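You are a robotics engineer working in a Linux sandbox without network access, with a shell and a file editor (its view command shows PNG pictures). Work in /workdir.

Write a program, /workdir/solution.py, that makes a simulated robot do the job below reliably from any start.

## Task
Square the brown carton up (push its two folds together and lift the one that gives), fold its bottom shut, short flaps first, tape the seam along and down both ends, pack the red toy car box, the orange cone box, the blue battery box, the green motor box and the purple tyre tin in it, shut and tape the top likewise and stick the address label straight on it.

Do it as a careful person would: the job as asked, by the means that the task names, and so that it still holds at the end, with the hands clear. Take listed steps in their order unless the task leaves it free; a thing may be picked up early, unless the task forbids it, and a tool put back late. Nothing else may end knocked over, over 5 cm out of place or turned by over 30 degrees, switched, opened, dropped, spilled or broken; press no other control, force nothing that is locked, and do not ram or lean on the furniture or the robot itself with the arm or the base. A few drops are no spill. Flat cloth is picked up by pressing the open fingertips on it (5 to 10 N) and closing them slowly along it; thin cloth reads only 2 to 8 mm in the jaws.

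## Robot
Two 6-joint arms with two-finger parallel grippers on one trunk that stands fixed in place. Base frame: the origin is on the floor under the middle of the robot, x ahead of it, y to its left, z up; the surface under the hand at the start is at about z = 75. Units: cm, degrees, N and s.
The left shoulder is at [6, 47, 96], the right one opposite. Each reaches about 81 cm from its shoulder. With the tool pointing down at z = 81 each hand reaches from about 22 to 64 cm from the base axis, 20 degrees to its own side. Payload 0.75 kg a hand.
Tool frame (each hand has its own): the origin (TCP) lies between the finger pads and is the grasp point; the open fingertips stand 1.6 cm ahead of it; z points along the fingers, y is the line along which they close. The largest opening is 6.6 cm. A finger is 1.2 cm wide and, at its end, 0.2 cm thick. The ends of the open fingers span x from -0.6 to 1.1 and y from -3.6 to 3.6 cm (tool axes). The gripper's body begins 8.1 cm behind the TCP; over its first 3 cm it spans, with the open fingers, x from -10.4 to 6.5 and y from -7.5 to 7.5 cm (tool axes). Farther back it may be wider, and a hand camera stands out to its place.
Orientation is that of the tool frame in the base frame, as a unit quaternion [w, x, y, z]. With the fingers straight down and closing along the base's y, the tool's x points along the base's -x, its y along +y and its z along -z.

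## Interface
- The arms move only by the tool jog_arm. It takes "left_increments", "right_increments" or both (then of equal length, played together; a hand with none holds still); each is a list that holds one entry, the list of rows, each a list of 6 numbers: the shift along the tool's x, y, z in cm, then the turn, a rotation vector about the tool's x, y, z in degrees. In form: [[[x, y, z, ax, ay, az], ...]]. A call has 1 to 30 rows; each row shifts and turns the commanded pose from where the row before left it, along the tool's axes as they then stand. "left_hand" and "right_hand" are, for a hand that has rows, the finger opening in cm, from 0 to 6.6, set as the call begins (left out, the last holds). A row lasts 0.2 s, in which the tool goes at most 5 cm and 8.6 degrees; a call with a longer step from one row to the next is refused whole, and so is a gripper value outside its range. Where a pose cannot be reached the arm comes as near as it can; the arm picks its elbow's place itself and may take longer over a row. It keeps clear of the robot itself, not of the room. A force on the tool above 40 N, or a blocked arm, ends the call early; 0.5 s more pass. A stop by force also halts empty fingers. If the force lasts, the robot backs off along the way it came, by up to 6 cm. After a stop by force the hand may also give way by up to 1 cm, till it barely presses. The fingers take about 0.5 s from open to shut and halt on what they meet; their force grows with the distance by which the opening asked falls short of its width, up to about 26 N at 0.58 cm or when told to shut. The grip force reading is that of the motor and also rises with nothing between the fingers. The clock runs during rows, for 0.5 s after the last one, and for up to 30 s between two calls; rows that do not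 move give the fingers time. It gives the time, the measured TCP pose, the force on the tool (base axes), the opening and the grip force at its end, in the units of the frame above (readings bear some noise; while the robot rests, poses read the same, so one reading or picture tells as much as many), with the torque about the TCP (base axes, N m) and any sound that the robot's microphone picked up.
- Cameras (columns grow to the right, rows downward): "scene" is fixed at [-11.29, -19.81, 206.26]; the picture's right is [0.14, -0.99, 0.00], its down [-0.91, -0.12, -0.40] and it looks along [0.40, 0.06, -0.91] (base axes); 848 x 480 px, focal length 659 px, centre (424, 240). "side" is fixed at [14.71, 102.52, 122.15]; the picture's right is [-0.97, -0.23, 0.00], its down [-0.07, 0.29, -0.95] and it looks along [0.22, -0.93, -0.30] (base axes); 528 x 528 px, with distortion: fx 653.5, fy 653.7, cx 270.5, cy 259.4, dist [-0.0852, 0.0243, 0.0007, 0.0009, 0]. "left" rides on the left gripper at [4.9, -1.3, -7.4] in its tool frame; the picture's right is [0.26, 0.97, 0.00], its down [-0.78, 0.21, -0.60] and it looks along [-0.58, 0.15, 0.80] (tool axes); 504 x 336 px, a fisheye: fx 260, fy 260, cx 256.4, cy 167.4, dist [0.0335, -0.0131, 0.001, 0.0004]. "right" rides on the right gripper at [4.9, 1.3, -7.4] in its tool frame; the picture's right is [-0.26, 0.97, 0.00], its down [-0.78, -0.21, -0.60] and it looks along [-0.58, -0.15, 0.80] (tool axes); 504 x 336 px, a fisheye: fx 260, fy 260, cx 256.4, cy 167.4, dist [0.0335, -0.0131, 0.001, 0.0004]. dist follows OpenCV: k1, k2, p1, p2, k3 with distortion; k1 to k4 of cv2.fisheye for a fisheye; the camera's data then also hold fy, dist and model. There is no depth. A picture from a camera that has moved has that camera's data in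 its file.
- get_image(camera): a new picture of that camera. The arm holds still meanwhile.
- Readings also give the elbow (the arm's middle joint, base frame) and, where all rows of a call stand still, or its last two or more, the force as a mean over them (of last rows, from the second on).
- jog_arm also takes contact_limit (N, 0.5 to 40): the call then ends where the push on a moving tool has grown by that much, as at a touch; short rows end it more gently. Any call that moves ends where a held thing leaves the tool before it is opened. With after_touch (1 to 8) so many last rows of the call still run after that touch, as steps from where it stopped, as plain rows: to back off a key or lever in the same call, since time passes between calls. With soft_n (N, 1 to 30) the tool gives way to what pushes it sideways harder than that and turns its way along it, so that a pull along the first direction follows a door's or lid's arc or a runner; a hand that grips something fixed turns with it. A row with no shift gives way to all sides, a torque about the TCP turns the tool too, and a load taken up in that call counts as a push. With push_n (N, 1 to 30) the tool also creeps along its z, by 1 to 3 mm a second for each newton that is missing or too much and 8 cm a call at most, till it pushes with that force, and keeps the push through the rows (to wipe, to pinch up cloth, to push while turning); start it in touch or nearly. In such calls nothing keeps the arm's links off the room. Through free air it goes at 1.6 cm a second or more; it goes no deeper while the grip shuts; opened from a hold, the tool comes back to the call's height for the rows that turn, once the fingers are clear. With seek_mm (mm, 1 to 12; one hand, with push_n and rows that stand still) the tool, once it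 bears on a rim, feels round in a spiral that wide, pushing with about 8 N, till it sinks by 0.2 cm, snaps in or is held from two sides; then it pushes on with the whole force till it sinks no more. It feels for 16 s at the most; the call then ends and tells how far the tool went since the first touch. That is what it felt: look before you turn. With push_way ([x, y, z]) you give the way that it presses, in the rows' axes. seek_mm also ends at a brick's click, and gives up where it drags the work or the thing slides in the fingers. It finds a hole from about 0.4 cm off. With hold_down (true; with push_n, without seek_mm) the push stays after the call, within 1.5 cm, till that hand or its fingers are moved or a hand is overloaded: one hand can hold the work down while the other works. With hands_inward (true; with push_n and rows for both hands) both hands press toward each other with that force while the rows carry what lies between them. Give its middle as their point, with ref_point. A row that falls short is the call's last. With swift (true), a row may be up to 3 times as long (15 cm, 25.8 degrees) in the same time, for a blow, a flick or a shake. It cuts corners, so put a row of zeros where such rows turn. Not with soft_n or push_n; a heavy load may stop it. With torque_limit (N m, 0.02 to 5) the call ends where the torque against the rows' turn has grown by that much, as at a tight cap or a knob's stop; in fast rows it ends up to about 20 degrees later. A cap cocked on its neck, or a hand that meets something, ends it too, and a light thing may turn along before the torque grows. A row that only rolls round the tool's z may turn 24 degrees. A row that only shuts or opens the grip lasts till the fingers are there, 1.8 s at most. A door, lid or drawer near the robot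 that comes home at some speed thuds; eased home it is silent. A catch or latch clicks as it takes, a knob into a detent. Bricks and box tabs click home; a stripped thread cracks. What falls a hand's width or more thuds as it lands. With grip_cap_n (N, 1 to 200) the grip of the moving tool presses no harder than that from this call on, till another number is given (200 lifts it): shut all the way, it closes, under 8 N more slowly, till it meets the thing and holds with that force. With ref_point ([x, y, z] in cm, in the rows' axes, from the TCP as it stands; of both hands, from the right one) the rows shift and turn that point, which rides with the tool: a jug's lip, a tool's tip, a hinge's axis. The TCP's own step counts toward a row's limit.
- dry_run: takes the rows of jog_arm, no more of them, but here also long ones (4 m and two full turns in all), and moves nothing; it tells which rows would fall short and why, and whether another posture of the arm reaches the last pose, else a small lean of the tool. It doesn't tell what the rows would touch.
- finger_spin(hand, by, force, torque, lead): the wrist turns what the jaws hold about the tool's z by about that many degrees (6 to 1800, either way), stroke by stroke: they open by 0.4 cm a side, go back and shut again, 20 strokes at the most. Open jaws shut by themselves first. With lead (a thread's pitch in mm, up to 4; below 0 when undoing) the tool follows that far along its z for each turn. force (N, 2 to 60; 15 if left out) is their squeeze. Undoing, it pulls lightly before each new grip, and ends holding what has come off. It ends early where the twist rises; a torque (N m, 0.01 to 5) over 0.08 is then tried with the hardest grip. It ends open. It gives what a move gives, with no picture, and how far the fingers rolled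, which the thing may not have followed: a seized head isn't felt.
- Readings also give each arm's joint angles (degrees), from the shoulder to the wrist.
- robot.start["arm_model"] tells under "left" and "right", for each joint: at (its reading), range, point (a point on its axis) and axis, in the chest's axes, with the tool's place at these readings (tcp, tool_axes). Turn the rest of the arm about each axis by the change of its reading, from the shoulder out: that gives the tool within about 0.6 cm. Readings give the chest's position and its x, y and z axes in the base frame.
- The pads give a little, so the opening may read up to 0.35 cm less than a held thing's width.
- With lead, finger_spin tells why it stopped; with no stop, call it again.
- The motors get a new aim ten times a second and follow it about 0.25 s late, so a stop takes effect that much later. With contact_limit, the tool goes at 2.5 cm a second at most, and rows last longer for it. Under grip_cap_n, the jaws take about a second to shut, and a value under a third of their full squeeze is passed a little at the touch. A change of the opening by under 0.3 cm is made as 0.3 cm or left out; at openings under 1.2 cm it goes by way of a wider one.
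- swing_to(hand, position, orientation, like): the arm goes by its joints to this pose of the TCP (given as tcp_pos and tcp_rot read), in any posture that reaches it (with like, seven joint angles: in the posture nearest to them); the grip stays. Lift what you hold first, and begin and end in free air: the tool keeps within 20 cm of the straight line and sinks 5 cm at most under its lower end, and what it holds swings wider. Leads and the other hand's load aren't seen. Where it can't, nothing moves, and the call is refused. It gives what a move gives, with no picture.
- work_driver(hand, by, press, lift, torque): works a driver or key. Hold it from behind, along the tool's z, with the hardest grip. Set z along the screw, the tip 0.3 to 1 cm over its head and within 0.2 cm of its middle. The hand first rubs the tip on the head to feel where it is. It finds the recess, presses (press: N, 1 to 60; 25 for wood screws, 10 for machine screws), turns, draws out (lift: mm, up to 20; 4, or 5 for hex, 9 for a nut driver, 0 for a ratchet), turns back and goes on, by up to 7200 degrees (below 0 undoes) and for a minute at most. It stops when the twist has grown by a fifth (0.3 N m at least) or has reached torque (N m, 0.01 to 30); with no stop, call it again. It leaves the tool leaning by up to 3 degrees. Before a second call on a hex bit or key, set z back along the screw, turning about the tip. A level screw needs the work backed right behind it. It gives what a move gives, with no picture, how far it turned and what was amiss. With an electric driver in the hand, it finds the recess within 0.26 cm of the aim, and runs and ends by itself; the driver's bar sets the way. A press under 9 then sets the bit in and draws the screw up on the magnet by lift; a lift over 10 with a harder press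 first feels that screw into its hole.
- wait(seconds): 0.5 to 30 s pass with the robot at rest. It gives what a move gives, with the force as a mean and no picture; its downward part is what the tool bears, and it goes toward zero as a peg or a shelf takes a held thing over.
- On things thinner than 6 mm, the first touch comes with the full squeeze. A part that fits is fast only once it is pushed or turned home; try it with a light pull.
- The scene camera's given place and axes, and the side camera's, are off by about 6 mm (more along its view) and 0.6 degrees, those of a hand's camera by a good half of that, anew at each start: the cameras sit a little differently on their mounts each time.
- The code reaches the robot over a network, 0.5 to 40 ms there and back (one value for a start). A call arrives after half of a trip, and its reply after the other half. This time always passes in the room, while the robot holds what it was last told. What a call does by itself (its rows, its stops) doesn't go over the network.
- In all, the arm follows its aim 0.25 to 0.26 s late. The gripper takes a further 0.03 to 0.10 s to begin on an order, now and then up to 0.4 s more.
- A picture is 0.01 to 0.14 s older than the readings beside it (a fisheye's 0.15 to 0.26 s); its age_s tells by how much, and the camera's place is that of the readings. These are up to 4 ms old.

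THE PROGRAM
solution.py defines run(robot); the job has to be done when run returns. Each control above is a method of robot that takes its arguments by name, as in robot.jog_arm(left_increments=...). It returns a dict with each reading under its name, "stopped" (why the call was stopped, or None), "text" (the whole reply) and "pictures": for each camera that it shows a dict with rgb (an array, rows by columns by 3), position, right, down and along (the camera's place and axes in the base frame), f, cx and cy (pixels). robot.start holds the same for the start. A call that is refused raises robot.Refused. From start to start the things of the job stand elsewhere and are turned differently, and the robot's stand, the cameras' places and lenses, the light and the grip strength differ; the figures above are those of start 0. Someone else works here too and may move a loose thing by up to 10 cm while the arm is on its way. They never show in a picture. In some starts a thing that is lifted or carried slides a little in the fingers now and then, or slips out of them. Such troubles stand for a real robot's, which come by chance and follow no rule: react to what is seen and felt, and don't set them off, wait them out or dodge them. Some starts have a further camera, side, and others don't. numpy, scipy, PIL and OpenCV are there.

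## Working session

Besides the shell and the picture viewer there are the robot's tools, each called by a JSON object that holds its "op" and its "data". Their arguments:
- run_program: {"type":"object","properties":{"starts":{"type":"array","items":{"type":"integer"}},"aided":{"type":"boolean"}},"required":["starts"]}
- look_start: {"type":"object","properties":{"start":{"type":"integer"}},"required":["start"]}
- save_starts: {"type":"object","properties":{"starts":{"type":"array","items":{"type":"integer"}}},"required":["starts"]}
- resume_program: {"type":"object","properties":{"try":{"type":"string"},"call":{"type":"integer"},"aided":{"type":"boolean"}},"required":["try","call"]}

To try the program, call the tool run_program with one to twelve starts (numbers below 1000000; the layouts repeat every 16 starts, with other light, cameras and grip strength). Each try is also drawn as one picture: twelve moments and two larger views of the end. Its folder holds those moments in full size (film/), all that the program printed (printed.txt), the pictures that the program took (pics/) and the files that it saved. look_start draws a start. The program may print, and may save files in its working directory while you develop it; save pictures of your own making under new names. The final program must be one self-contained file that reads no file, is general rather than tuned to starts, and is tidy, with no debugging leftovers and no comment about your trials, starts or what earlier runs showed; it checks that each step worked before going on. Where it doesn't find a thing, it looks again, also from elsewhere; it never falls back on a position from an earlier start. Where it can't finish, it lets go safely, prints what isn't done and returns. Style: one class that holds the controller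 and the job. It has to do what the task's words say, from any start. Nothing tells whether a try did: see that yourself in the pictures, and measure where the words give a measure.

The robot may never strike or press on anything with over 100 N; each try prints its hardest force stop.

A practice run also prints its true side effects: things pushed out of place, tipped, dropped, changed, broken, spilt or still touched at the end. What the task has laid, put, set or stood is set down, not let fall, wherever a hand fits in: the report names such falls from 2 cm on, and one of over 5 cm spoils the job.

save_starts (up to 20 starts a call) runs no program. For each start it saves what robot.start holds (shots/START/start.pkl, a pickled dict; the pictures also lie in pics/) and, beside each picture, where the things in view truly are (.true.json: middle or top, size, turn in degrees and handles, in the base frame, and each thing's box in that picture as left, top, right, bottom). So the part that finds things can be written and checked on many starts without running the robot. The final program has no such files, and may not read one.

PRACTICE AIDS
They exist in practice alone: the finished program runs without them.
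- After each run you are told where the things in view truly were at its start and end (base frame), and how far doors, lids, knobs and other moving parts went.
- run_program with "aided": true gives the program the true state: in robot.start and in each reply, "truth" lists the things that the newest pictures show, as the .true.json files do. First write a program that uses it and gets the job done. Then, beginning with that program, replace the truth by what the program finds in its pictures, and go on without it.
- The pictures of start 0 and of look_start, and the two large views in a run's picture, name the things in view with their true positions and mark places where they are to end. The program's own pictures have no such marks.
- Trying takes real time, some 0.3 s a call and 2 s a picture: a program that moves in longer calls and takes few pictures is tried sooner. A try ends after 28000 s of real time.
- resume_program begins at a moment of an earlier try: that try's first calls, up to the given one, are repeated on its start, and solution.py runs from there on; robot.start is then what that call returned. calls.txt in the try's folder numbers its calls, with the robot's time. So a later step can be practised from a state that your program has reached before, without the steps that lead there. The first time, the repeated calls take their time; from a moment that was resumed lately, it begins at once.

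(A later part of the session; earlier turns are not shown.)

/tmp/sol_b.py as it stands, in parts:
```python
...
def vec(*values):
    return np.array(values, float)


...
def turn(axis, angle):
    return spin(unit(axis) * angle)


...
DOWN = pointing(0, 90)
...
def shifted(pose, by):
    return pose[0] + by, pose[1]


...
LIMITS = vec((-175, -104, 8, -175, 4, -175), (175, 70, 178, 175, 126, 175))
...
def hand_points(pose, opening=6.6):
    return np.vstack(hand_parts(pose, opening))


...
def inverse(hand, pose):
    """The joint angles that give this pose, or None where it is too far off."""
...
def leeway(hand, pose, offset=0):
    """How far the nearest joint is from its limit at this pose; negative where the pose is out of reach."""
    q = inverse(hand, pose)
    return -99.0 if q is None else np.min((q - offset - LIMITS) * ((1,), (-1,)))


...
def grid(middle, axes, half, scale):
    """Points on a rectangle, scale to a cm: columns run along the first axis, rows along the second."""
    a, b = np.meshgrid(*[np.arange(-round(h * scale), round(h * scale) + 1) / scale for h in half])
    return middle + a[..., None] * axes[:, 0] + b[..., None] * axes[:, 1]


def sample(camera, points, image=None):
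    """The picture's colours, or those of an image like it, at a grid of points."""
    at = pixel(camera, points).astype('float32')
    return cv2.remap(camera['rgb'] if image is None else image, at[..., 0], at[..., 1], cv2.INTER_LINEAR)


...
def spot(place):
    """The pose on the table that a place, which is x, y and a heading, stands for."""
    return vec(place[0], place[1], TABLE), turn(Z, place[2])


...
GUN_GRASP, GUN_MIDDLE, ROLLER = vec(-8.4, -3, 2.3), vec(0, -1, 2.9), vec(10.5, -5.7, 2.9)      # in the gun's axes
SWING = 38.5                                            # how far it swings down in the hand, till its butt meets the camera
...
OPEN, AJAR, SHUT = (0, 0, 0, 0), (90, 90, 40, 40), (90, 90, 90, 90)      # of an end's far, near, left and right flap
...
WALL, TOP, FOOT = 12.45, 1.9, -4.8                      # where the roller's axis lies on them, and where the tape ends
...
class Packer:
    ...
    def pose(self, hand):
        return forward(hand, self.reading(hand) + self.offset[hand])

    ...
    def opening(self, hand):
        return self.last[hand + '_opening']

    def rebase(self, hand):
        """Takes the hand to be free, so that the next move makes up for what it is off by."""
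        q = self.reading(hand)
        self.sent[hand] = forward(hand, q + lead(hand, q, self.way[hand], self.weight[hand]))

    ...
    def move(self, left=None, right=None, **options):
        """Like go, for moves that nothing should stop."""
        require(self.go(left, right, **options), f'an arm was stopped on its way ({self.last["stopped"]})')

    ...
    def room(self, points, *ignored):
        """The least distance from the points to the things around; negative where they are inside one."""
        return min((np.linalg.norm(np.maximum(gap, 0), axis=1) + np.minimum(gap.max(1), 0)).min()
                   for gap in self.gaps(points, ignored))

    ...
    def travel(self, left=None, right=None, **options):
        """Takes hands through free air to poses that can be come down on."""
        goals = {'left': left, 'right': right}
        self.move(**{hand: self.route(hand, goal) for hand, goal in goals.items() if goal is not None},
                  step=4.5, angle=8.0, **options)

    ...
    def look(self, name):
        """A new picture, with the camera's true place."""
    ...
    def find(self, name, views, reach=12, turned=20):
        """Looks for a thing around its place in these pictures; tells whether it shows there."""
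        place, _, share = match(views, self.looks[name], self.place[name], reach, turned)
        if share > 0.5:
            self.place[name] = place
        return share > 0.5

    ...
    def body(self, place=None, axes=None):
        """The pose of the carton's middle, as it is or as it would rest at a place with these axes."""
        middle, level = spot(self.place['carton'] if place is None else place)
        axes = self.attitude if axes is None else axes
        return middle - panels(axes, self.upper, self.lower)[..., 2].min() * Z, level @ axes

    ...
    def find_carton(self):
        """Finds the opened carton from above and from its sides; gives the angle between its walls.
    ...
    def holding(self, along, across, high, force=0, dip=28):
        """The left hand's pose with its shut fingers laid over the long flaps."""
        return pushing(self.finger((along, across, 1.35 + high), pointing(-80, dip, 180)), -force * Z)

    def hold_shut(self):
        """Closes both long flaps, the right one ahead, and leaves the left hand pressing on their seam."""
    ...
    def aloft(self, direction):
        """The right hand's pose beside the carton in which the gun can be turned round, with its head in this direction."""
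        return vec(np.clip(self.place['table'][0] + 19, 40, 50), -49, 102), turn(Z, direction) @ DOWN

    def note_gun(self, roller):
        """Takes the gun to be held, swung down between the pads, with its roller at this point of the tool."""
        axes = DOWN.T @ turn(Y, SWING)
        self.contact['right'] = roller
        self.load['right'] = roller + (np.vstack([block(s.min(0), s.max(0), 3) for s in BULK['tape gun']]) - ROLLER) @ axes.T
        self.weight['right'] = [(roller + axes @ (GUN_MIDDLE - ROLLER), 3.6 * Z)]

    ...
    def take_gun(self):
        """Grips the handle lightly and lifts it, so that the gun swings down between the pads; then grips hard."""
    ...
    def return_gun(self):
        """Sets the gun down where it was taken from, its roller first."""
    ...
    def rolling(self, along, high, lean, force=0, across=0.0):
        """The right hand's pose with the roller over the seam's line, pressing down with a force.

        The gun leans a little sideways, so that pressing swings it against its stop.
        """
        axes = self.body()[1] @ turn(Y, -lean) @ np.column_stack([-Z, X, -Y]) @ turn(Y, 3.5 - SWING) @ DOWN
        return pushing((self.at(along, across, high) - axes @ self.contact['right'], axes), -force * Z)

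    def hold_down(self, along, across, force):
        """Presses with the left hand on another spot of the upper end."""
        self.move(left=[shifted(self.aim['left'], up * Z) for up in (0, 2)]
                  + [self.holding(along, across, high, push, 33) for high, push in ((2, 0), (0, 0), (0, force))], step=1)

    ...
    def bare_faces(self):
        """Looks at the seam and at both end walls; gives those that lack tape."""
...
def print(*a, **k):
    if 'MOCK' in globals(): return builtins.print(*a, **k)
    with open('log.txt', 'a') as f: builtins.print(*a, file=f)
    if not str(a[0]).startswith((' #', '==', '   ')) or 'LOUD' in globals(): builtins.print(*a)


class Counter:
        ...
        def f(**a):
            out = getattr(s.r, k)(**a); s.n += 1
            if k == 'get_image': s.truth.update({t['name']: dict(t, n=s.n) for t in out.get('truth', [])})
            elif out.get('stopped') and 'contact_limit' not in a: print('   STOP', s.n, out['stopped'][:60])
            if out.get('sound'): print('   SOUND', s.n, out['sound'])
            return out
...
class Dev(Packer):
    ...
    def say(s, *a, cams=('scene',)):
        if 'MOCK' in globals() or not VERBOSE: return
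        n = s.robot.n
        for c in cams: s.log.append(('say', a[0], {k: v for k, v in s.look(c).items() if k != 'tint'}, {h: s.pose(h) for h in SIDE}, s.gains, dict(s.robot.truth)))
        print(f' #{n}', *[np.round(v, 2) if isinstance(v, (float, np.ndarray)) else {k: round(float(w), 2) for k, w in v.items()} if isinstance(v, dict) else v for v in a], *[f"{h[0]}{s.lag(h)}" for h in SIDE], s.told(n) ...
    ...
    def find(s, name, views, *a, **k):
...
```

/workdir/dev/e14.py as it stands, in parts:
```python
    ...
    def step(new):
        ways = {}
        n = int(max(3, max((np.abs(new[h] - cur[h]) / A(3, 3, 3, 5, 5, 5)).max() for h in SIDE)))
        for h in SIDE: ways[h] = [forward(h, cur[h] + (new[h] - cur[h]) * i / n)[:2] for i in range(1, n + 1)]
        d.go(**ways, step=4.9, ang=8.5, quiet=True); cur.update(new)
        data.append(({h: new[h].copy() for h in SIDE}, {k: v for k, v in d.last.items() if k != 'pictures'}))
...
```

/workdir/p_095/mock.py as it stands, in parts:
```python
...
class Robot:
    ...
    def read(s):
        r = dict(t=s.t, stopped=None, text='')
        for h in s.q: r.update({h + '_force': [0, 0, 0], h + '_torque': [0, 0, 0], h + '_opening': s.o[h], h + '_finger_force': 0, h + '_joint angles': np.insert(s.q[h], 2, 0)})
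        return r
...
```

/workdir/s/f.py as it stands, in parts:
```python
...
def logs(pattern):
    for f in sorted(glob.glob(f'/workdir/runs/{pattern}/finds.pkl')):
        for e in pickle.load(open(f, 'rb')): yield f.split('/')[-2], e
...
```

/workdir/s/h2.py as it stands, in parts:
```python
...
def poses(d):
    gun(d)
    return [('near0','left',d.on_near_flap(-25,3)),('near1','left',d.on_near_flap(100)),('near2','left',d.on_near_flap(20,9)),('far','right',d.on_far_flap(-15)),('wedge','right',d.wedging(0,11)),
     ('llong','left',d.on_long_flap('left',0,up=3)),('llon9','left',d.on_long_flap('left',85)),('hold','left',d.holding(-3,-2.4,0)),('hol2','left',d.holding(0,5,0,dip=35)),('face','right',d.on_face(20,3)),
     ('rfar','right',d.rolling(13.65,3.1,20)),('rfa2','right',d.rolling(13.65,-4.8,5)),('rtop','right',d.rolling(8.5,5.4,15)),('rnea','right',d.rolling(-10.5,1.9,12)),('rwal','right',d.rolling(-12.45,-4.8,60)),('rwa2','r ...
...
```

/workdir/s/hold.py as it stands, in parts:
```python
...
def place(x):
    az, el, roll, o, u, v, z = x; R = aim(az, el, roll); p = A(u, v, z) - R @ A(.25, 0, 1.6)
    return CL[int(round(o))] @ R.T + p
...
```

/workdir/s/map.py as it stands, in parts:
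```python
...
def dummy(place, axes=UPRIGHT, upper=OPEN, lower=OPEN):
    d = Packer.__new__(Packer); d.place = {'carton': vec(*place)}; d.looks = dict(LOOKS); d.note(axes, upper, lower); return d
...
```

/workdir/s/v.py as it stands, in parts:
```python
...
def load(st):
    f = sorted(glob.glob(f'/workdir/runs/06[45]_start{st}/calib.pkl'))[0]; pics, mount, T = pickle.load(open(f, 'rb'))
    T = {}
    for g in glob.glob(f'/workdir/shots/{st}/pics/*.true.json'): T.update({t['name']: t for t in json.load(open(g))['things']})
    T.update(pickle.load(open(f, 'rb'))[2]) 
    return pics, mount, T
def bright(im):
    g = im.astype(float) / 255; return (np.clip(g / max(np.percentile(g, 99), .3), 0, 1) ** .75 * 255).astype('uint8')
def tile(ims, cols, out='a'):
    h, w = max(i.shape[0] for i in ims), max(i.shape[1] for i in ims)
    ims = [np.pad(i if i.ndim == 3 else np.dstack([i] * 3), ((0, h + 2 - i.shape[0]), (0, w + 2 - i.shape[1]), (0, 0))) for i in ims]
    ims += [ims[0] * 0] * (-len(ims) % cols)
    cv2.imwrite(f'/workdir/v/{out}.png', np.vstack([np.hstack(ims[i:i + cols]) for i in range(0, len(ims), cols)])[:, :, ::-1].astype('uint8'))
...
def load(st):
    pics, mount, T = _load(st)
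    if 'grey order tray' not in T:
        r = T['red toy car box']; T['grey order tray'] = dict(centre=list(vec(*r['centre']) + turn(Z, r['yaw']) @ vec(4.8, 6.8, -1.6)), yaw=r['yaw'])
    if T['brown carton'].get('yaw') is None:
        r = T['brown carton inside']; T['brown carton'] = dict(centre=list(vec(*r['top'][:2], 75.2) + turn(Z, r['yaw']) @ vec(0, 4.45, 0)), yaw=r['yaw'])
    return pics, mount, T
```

```bash
cd /workdir; ls -t x/*.py | head -8; cat $(ls -t x/*.py | head -1); cat p/x; cat s/g10.py
```

```text
x/thr.py
x/slide.py
x/cap.py
x/gun.py
x/lab.py
x/insp.py
x/hold.py
x/over.py
LOUD = 1
def exp(s):
    s.hold_shut(); s.take_gun()
    n = s.robot.n; v = s.look('right'); s.log.append(('say', 'aloft', {k: w for k, w in v.items() if k != 'tint'}, {h: s.pose(h) for h in SIDE}, s.gains, {}))
    s.travel(right=s.aloft(130)); s.find('carton', [s.look('scene')], 4)
    s.travel(right=s.rolling(-WALL - 3, TOP + 4, 62, across=-8)); s.line_up(-WALL - 3, TOP + 2, 62)
    s.move(right=s.rolling(-WALL - 3, -1.8, 62), step=1)
    L = s.body()[1]
    for over in (-1, -0.5, 0, 0.5, 1, 1.5, 2, 2.5, 3, 3.5):
        s.move(right=[s.rolling(-WALL - 3, -1.8, 62), s.rolling(-WALL - 2, -1.8, 62)], step=1); t0 = s.last['right_torque'][1]; f0 = s.last['right_force'] @ L[:, 0]
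        s.move(right=[s.rolling(-WALL + over, -1.8, 62)] * 3, step=0.5, touching=['right']); n = s.robot.n; s.look('scene')
        line = f"  over {over} lag {s.lag('right') @ L} ty {t0} {s.last['right_torque'][1]} f {f0:.1f} {s.last['right_force'] @ L[:, 0]:.1f} op {s.opening('right')} {s.gun_truth(n)}"
        s.move(right=[s.rolling(-WALL - 3, -1.8, 62), s.rolling(-WALL - 3, -1.8, 62, across=-9)], step=1.5)
        v = s.look('scene'); axes = L @ np.column_stack([np.cross(Y, -X), Y, -X]); c = sample(v, grid(s.at(-11.5, 0, -2.5), axes, (3.5, 6.5), 2)).astype(float)
        r = np.log((c[..., 0] + 2) / (c[..., 2] + 2)); print(line); print('      ', np.round(10 * (r[14:17].mean(0) - np.median(r[21:]))).astype(int))
        s.log.append(('say', str(over), {k: w for k, w in v.items() if k != 'tint'}, {}, s.gains, {}))
Dev.steps = lambda s: [('exp', lambda: exp(s))]
Dev.attempt = lambda s, what, step: step() or True
STEP = 0
#!/bin/bash
# x NAME [FROM CALL [STEP]] : build with an experiment appended
cd /workdir; n=$1; shift; p/b "$@"; cat x/$n.py >> solution.py
exec(open('/workdir/s/f.py').read())
import sys
rows=[]
for run in sorted(glob.glob(f'/workdir/runs/{sys.argv[1]}')):
    es=[e for r,e in logs(run.split('/')[-1]) if e[0]=='tape']
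    for i in range(0,len(es),3):
        ims=[bright(e[1]) for e in es[i:i+3]]
        im=np.zeros((150,372,3),'uint8'); x=0
        for k in ims: im[:k.shape[0],x:x+k.shape[1]]=k[:,:372-x]; x+=k.shape[1]+3
        rows.append(cv2.putText(im,run[-10:],(3,12),0,.4,(0,255,255)))
tile(rows,4)
```

```bash
cd /workdir; python s/g10.py '102_start[0256]'; python -c "
from PIL import Image; print(Image.open('v/a.png').size)"
```

```text
(1496, 1520)
```

View /workdir/v/a.png

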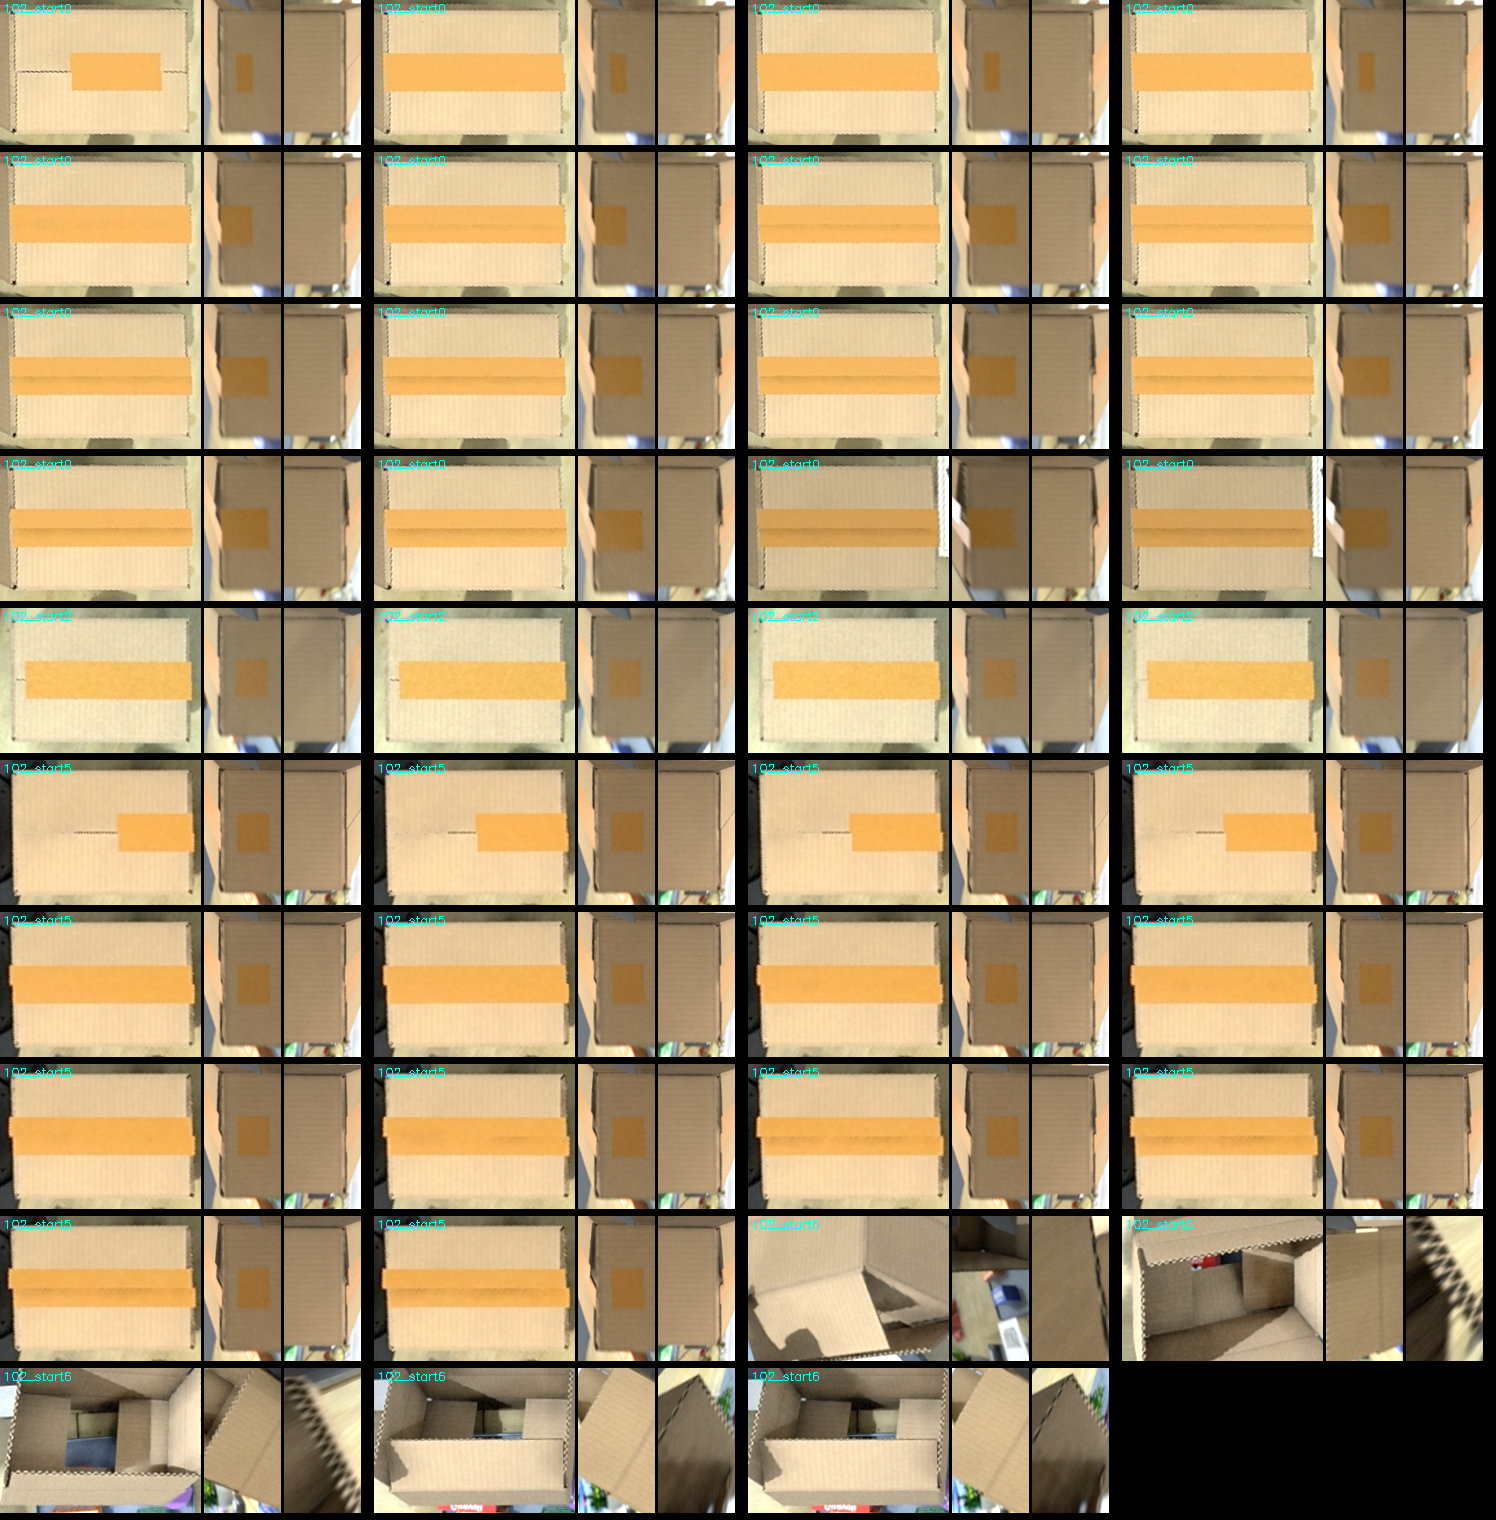

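```bash
cd /workdir; ls -d runs/09[6-9]* runs/10[01]*; for r in runs/101*; do grep -A1 "over" $r/log.txt | cut -c1-200 | head -24; done
```

```text
runs/096_start0
runs/097_start8
runs/098_start8
runs/099_start8
runs/100_start8
runs/101_start8
  over -1 lag [ 0.   0.1 -0.1] ty 0.26 0.25 f -3.5 -5.4 op 2.2 roller[-14.6  -0.1  -3.1] lean [58.1  2.1] swing 37.1 off[ 0.2 -1.6 -0.4]
       [ 0  0  0  0  0  0  0  0  0  0  0  0  0  0 -1]
  over -0.5 lag [ 0.   0.1 -0.1] ty 0.28 0.19 f -5.5 -5.1 op 2.2 roller[-14.1  -0.1  -3. ] lean [58.3  2.3] swing 37.0 off[ 0.3 -1.6 -0.5]
       [0 0 0 0 0 0 0 0 0 0 0 0 0 0 0]
  over 0 lag [0.1 0.1 0.2] ty 0.29 0.24 f -5.6 -4.8 op 2.2 roller[-13.4  -0.   -2.8] lean [58.9  2.3] swing 37.0 off[ 0.3 -1.6 -0.4]
       [0 0 0 0 0 0 0 0 0 0 0 0 0 0 0]
  over 0.5 lag [-0.   0.1  0.1] ty 0.29 0.33 f -5.8 -6.4 op 2.2 roller[-13.3  -0.3  -3. ] lean [58.4  1.7] swing 36.4 off[ 0.2 -1.7 -0.6]
       [0 0 0 0 0 0 0 0 0 0 0 0 0 0 0]
  over 1 lag [-0.4  0.3 -0.1] ty 0.24 0.45 f -5.3 -6.6 op 2.23 roller[-13.   -0.4  -3.2] lean [57.7  1. ] swing 35.5 off[ 0.  -1.7 -0.8]
       [ 0  0  0  0  0  0  0  0  0  0  0  0  0  0 -1]
  over 1.5 lag [-0.5  0.3 -0.3] ty 0.24 0.61 f -4.5 -9.0 op 2.23 roller[-13.   -1.4  -3.5] lean [56.4 -1.7] swing 32.5 off[-0.4 -2.  -1.8]
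       [1 2 4 7 7 6 3 1 0 0 0 0 0 0 0]
  over 2 lag [-0.9  0.3 -0.2] ty 0.21 0.61 f -5.8 -8.1 op 2.25 roller[-13.   -1.3  -3.5] lean [55.8 -1.6] swing 32.6 off[-0.4 -2.  -1.8]
       [0 1 3 6 7 6 3 1 1 0 0 0 0 0 0]
  over 2.5 lag [-0.8  0.4 -0.4] ty 0.25 0.68 f -4.4 -8.7 op 2.35 roller[-13.1  -1.9  -4.6] lean [52.1 -3.5] swing 30.8 off[-0.5 -3.2 -2.4]
       [1 2 4 6 7 6 3 1 1 0 0 0 0 0 0]
  over 3 lag [-0.7  0.3 -0.3] ty 0.26 0.68 f -5.4 -8.8 op 2.4 roller[-13.2  -1.8  -5.6] lean [49.1 -2.4] swing 31.5 off[-0.4 -4.5 -2.4]
       [1 2 3 6 6 5 3 1 1 0 0 0 0 0 0]
  over 3.5 lag [-0.9  0.4 -0.3] ty 0.21 0.75 f -5.1 -9.6 op 2.42 roller[-13.2  -2.   -5.8] lean [47.5 -3.2] swing 30.5 off[-0.5 -4.8 -2.6]
       [ 0  2  3  5  6  5  3  1  0  0  0  0  0  0 -1]
```

```bash
cd /workdir; cat s/map.py; cat > /tmp/m1.py <<'E'
exec(open('/workdir/s/map.py').read())
E
python /tmp/m1.py
```

```text
import subprocess, glob
g = globals(); exec(''.join(open(f).read() for f in sorted(glob.glob('/workdir/p/[0-8][0-9]_*.py'))), g)
np.set_printoptions(precision=1, suppress=True, linewidth=200)
def dummy(place, axes=UPRIGHT, upper=OPEN, lower=OPEN):
    d = Packer.__new__(Packer); d.place = {'carton': vec(*place)}; d.looks = dict(LOOKS); d.note(axes, upper, lower); return d
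def chart(title, f, yaw=-4, xs=range(36, 52, 2), ys=range(-4, -22, -2), **k):
    print(title, 'yaw', yaw); print('    ', *[f'{y:9d}' for y in ys])
    for x in xs:
        row = []
        for y in ys:
            d = dummy((x, y, yaw), **k); v = min((leeway(h, p), n) for n, h, p in f(d)); row.append(f'{v[0]:4.0f} {v[1][:4]:4s}' if v[0] < 12 else f'{v[0]:4.0f}     ')
        print(f'{x:4d}', *row)
LOWEST, HIGHEST = LIMITS
```

```bash
cd /workdir; cat > /tmp/m1.py <<'E'
exec(open('/workdir/s/map.py').read())
def mk(x,y,yaw,lower=OPEN):
    d=dummy((x,y,yaw),upper=SHUT,lower=lower); d.contact={};d.load={};d.weight={}; d.place['platform']=np.zeros(3)
    d.note_gun(DOWN.T @ turn(Y, SWING) @ (ROLLER - GUN_GRASP)); return d
for lower in (OPEN,SHUT):
  print('lower',lower)
  for x,y in ((38.5,-12),(41,-12),(43.5,-12),(41,-17)):
    for yaw in (-15,-5,5):
        row=[]
        for lean in (60,66,72,78,84,90):
            d=mk(x,y,yaw,lower); ps=[d.rolling(-WALL+o,h,lean) for o in (-2.5,2) for h in (3,-4)]
            lw=min(leeway('right',p) for p in ps); q=inverse('right',ps[3][:2]); k=np.argmin(np.minimum(q-LIMITS[0],LIMITS[1]-q))
            pts=np.vstack([np.vstack([hand_points(p,2.2), d.load['right']@p[1].T+p[0]]) for p in ps])
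            row.append(f'{lw:4.0f}j{k} {d.room(pts,"carton"):4.1f}|')
        print(x,y,f'{yaw:3d}',*row, ps[3][0])
E
python /tmp/m1.py
```

```text
lower (0, 0, 0, 0)
38.5 -12 -15   42j2  6.0|   44j2  5.7|   46j2  5.2|   47j2  4.7|   43j1  2.5|   38j1  0.3| [10.  -4.9 91.1]
38.5 -12  -5   33j2  6.0|   32j2  5.7|   32j2  5.2|   32j2  4.7|   33j2  2.5|   33j2  0.3| [  9.2 -10.   91.1]
38.5 -12   5   21j2  5.9|   19j2  5.7|   17j2  5.2|   17j2  4.7|   17j2  2.5|   18j2  0.3| [  9.3 -15.1  91.1]
41 -12 -15   42j2  7.2|   44j2  6.7|   45j2  6.0|   46j2  4.7|   44j2  2.5|   38j1  0.3| [12.5 -4.9 91.1]
41 -12  -5   32j2  7.1|   31j2  6.7|   30j2  6.0|   30j2  4.7|   31j2  2.5|   31j2  0.3| [ 11.7 -10.   91.1]
41 -12   5   17j2  7.1|   19j2  6.6|   16j2  6.1|   16j2  4.7|   16j2  2.5|   16j2  0.3| [ 11.8 -15.1  91.1]
43.5 -12 -15   42j4  8.4|   45j2  7.7|   44j2  6.9|   45j2  4.7|   45j2  2.5|   39j1  0.3| [15.  -4.9 91.1]
43.5 -12  -5   29j2  8.4|   31j2  7.6|   29j2  6.9|   29j2  4.7|   30j2  2.5|   30j2  0.3| [ 14.2 -10.   91.1]
43.5 -12   5    9j3  8.4|   18j2  7.6|   16j2  6.8|   15j2  4.7|   15j2  2.5|   15j2  0.3| [ 14.3 -15.1  91.1]
41 -17 -15   36j2  7.2|   35j2  6.7|   35j2  6.0|   36j2  4.7|   37j2  2.5|   37j2  0.3| [12.5 -9.9 91.1]
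41 -17  -5   24j2  7.1|   22j2  6.7|   21j2  6.0|   21j2  4.7|   21j2  2.5|   22j2  0.3| [ 11.7 -15.   91.1]
41 -17   5   13j2  7.1|   10j2  6.6|    7j2  6.1|    6j2  4.7|    7j2  2.5|    7j2  0.3| [ 11.8 -20.1  91.1]
lower (90, 90, 90, 90)
38.5 -12 -15   43j2 -0.2|   45j2 -0.9|   42j1 -1.5|   36j1 -2.9|   29j1 -5.2|   23j1 -7.3| [10.  -4.9 83.5]
38.5 -12  -5   29j2 -0.2|   30j2 -0.9|   31j2 -1.6|   32j2 -2.9|   33j1 -5.2|   26j1 -7.3| [  9.2 -10.   83.5]
38.5 -12   5   16j2 -0.2|   16j2 -0.9|   17j2 -1.6|   17j2 -2.9|   18j2 -5.2|   19j1 -7.3| [  9.3 -15.1  83.5]
41 -12 -15   42j2  1.3|   43j2  0.3|   43j1 -0.8|   36j1 -2.9|   30j1 -5.2|   24j1 -7.3| [12.5 -4.9 83.5]
41 -12  -5   28j2  1.2|   29j2  0.3|   30j2 -0.8|   30j2 -2.9|   31j1 -5.2|   26j1 -7.3| [ 11.7 -10.   83.5]
41 -12   5   16j2  1.0|   15j2  0.3|   16j2 -0.8|   15j2 -2.9|   16j2 -5.2|   18j4 -7.3| [ 11.8 -15.1  83.5]
43.5 -12 -15   42j2  1.9|   43j2  1.1|   43j2 -0.7|   37j1 -2.9|   31j1 -5.2|   24j1 -7.3| [15.  -4.9 83.5]
43.5 -12  -5   28j2  1.8|   28j2  0.9|   29j2 -0.7|   29j2 -2.9|   30j2 -5.2|   26j1 -7.3| [ 14.2 -10.   83.5]
43.5 -12   5   10j3  1.8|   15j2  0.7|   16j2 -0.7|   15j2 -2.9|   15j2 -5.2|   17j4 -7.3| [ 14.3 -15.1  83.5]
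41 -17 -15   32j2  1.3|   33j2  0.3|   35j2 -0.8|   36j2 -2.9|   32j1 -5.2|   26j1 -7.3| [12.5 -9.9 83.5]
41 -17  -5   18j2  1.2|   19j2  0.3|   20j2 -0.8|   21j2 -2.9|   22j2 -5.2|   23j1 -7.3| [ 11.7 -15.   83.5]
41 -17   5    6j2  1.0|    6j2  0.3|    7j2 -0.8|    6j2 -2.9|    7j2 -5.2|    9j1 -7.3| [ 11.8 -20.1  83.5]
```

```bash
cd /workdir; cat s/f.py; cat > /tmp/g.py <<'E'
exec(open('/workdir/s/f.py').read())
ims=[]
for run in ('102_start0','102_start5'):
    for r,e in logs(run):
        if e[0]=='tape gun' and len(ims)<(2 if run[-1]=='0' else 4):
            for v in e[3]:
                m,a=spot(e[1]); im=sample(v,grid(m+a@vec(4,-2,4),a@np.diag([1,-1,-1]),(10,8),20))
                im=bright(im).copy()
                for x in range(-6,15,2): cv2.line(im,(int((x-4+10)*20),0),(int((x-4+10)*20),8 if x else 20),(0,255,255))
                ims.append(im)
tile(ims,4)
E
python /tmp/g.py
```

```text
import pickle, time
exec(open('/workdir/s/map.py').read())
exec(open('/workdir/s/v.py').read().split("def bright")[1].join(["def bright", ""]).split("TOP =")[0])
def logs(pattern):
    for f in sorted(glob.glob(f'/workdir/runs/{pattern}/finds.pkl')):
        for e in pickle.load(open(f, 'rb')): yield f.split('/')[-2], e
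def ready(views, gains):
    for v in views: v['tint'] = tint(v['rgb'], gains[v['name']])
    return views
def draw(seen, solids, colour=None, pad=25):
    im = bright(seen['rgb']) if colour is None else np.dstack([((likeness(seen, colour) + 1) * 127).astype('uint8')] * 3)
    P = pixel(seen, np.vstack(solids)); lo = np.maximum(P.min(0) - pad, 0).astype(int); hi = np.minimum(P.max(0) + pad, im.shape[1::-1]).astype(int)
    k = 330 / max(hi - lo); im = cv2.resize(np.ascontiguousarray(im[lo[1]:hi[1], lo[0]:hi[0]]), None, fx=k, fy=k, interpolation=cv2.INTER_CUBIC)
    for s in solids:
        if len(s) == 4: s = np.vstack([np.linspace(s[i], s[j], 8) for i, j in ((0, 1), (1, 3), (3, 2), (2, 0))]); p = pixel(seen, s)
        else: p = cv2.convexHull(pixel(seen, s).astype('float32'))[:, 0]
        cv2.polylines(im, [np.round(((p - lo + .5) * k - .5) * 8).astype('int32')], True, (0, 255, 255), 1, cv2.LINE_AA, 3)
    return im
```

View /workdir/v/a.png

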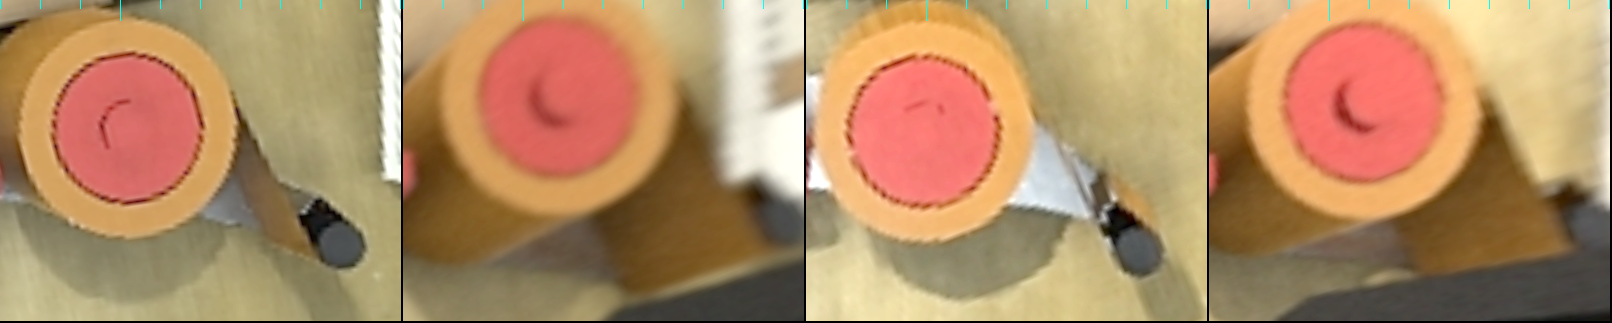

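```bash
cd /workdir; grep -l "push_n" -r x dev p_0* runs/*/*.py 2>/dev/null | head; ls runs/102_start0 | head -20; nproc; sed -n '/def rolling/,/def shows_tape/p' p_089/40_tape.py | head -90
```

```text
calls.txt
film
film.png
finds.pkl
log.txt
pics
printed.txt
solution.py
state_108.pkl
state_151.pkl
state_45.pkl
state_91.pkl
2
    def rolling(self, along, high, lean, force=(0, 0), across=0.0):
        """The right hand's pose with the roller over the seam's line, pressing with a force along the seam and upward."""
        level = self.body()[1]
        axes = level @ turn(Y, -lean) @ np.column_stack([-Z, X, -Y]) @ turn(Y, -self.swing) @ DOWN
        return pushing((self.at(along, across, high) - axes @ self.contact['right'], axes), level @ vec(force[0], 0, force[1]))

    def line_up(self, *where):
        """Brings the roller over the seam's line, by sight."""
        for _ in range(3):
            self.move(right=self.rolling(*where))
            if self.sight_gun() < 0.4:
                break
        self.move(right=self.rolling(*where))

    def tape(self):
        """Holds the upper end shut and rolls tape up its far wall, along its seam and down its near wall."""
        wall, top, depth = 12.45, 1.9, -4.8
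        self.find('carton', [self.look('scene')], 3)
        self.move(right=self.rolling(4, 3, 15, across=-20), step=2, angle=5)
        self.move(right=self.rolling(8.5, top + 3.5, 15, across=-12))
        self.line_up(8.5, top + 3.5, 15)
        self.move(right=self.rolling(8.5, top + 1.5, 15))
        sunk = self.touch('right', self.rolling(8.5, top + 1.5, 15), most=4.5) - 1.5
        self.note_gun(self.contact['right'] + sunk * self.aim['right'][1][2], self.swing)
        self.say('felt', sunk)
        self.line_up(8.5, top + 1.2, 15)
        self.move(right=[self.rolling(wall + 1.2, top + 1.2, 20), self.rolling(wall + 1.2, depth, 5), self.rolling(wall, depth, 5)], step=1.5)
        self.move(right=self.rolling(wall, depth, 5, (-6, 0)), step=0.6)
        self.say('far wall', self.last['right_torque'], self.opening('right'))
        self.move(right=self.rolling(wall, -0.3, 12, (-6, 0)), step=0.6)
        self.say('far edge', self.last['right_torque'], self.opening('right'))
        self.move(right=[self.rolling(wall, -0.3, 12), self.rolling(wall + 1, 0, 15), self.rolling(wall + 0.5, top + 1, 20),
                         self.rolling(10.5, top + 1, 15)], step=1)
        self.move(right=[self.rolling(10.5, top, 15), self.rolling(10.5, top, 15, (0, -8)), self.rolling(3.5, top, 5, (0, -8))], step=0.6)
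        self.say('top')
        self.move(left=[self.holding(-3, -2.4, 0), self.holding(-3, -2.4, 2), self.holding(0, 5, 2, dip=35), self.holding(0, 5, 0, dip=35),
                        self.holding(0, 5, 0, 19, 35)], step=1)
        self.say('shifted')
        self.move(right=[self.rolling(-10.5, top, 12, (0, -8))], step=0.6)
        self.say('near edge')
        self.move(right=[self.rolling(-10.5, top, 12), self.rolling(-11, top + 4, 12), self.rolling(-6, top + 4, 12, across=-15)], step=2)
        for pose in (aloft(90), aloft(-130), self.rolling(-wall - 2, top + 6, 60, across=-8)):
            self.travel(right=pose)
        self.line_up(-wall - 2, top + 2, 60)
        self.move(right=[self.rolling(-wall - 1.5, -0.3, 60), self.rolling(-wall, -0.3, 60)], step=1)
        self.move(right=self.rolling(-wall, -0.3, 60, (6.5, 0)), step=0.6)
        self.say('near wall', self.last['right_torque'], self.opening('right'))
        self.move(right=self.rolling(-wall, depth, 60, (6.5, 0)), step=0.6)
        self.say('near foot', self.last['right_torque'], self.opening('right'))
        self.move(right=[self.rolling(-wall, depth, 60), self.rolling(-wall - 2, depth, 60), self.rolling(-wall - 2, top + 6, 60, across=-8)], step=1.5)
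        self.travel(right=aloft(-130))
        self.move(left=[self.holding(0, 5, 0, dip=35), self.holding(0, 7, 5, dip=35)], step=1)
        self.say('taped')

    def taped(self, seen, middle, out, length):
        """Whether the picture shows tape on both sides of the seam's line, over a length of a face about this point."""
        axes = self.body()[1] @ np.column_stack([np.cross(Y, out), Y, out])
        plane = grid(self.at(*middle), axes, (length / 2, 6.5), 4)
        colours = cv2.blur(sample(seen, plane).astype('float32') * self.gains[seen['name']], (5, 3)) + 2
        redness = np.log(colours[..., 0] / colours[..., 2])
        lanes = np.minimum(redness[18:26].max(0), redness[27:35].max(0)) - np.median(np.r_[redness[:10], redness[-10:]])
        self.say('tape', lanes.min(), np.median(lanes), cams=())
        self.keep('tape', sample(seen, grid(self.at(*middle), axes, (length / 2 + 3, 9), 8)), lanes)
        return lanes.min() > 0.2

    def inspect_tape(self):
        """Looks at the seam and at both end walls; tells whether the tape is all there."""
        self.find_carton()
        whole = [self.taped(self.look('scene'), (0, 0, 0.7), Z, 19)]
        self.park('left')
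        for end in (1, -1):
            middle = (11.5 * end, 0, -2.3)
            self.travel(right=self.vantage('right', self.at(*middle), self.body()[1] @ unit((end, -0.5, 0.4)), 26))
            whole.append(self.taped(self.look('right'), middle, end * X, 3.5))
        return all(whole)

    def seal(self):
        """Tapes the upper end shut."""
        self.hold_shut()
        self.take_gun()
        self.tape()
        self.return_gun()
        if not self.inspect_tape():
            self.say('TAPE INCOMPLETE')
```

```bash
cd /workdir; cp -r p p_102; cat > x/push.py <<'E'
LOUD = 1
def roll(s, poses, way, n=3, still=10, step=1):
    way = s.body()[1] @ way
    s.move(right=poses[0], step=0.7, touching=['right']); s.say('  at', s.last['right_force'] @ way, s.last['right_torque'][1])
    s.move(right=[poses[0]] * still + poses[1:], step=step, touching=['right'], push_n=n, push_way=(way @ poses[0][1]).tolist())
    print('   ', s.last['text'][:s.last['text'].find('t:')][:300])
    s.say('  pushed', s.last['right_force'] @ way, s.last['right_torque'][1], s.opening('right'))
    s.aim['right'] = s.pose('right'); s.rebase('right')
    s.move(right=shifted(s.aim['right'], -4 * way), step=1); s.say('  off')
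def exp(s):
    s.hold_shut(); s.take_gun()
    s.travel(right=s.aloft(-60)); s.find('carton', [s.look('scene')], 4)
    s.travel(right=s.rolling(4, TOP + 3.5, 18, across=-20))
    s.move(right=[s.rolling(5, TOP + 3, 18, across=across) for across in (-12, 0)])
    roll(s, [s.rolling(along, TOP - 0.8, 18) for along in (5, 11.8)], -Z)
    s.hold_down(0, 5, 15)
    s.move(right=s.rolling(7.5, TOP + 2, 2))
    roll(s, [s.rolling(along, TOP - 0.8, 2) for along in (7, -11.8)], -Z)
    s.move(right=[s.rolling(along, TOP + 2, 10, across=-2) for along in (-10, 8)], step=2)
    s.hold_down(1, 0, 21)
    lean = max(range(0, 21, 4), key=lambda lean: min(leeway('right', s.rolling(WALL + 2, 0.8, lean)), 12))
    s.move(right=[s.rolling(WALL + 2, TOP + 2, 20), s.rolling(WALL + 2, -2, lean)], step=1.5)
    roll(s, [s.rolling(WALL - 5.5, high, lean - 12) for high in (-1.5, -4.3, 0.6)], -X, n=2, step=0.5)
    s.move(right=[s.rolling(WALL, TOP + 2.5, 20), s.rolling(4, TOP + 2.5, 15, across=-20)], step=2)
    s.travel(right=s.aloft(-60)); s.travel(right=s.aloft(130)); s.find('carton', [s.look('scene')], 4)
    aside = s.rolling(-WALL - 3, TOP + 4, 73, across=-8)
    s.travel(right=aside)
    s.move(right=[s.rolling(-WALL - 2.5, 2, 73, across=1.8), s.rolling(-WALL - 2.5, -0.5, 73, across=1.8)], step=1.5); s.say('near')
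    roll(s, [s.rolling(-WALL + 2.8, high, 73, across=1.8) for high in (-0.5, -1, 4.3)], X, n=2, step=0.4)
    s.move(right=aside); s.travel(right=s.aloft(130))
    s.move(left=[s.holding(1, 0, 0, dip=33), s.holding(1, 4, 5, dip=33)], step=1)
    s.return_gun(); s.find_carton(); print(s.bare_faces())
Dev.steps = lambda s: [('exp', lambda: exp(s))]
Dev.attempt = lambda s, what, step: step() or True
STEP = 0
E
p/x push
```

```text
(no output)
```

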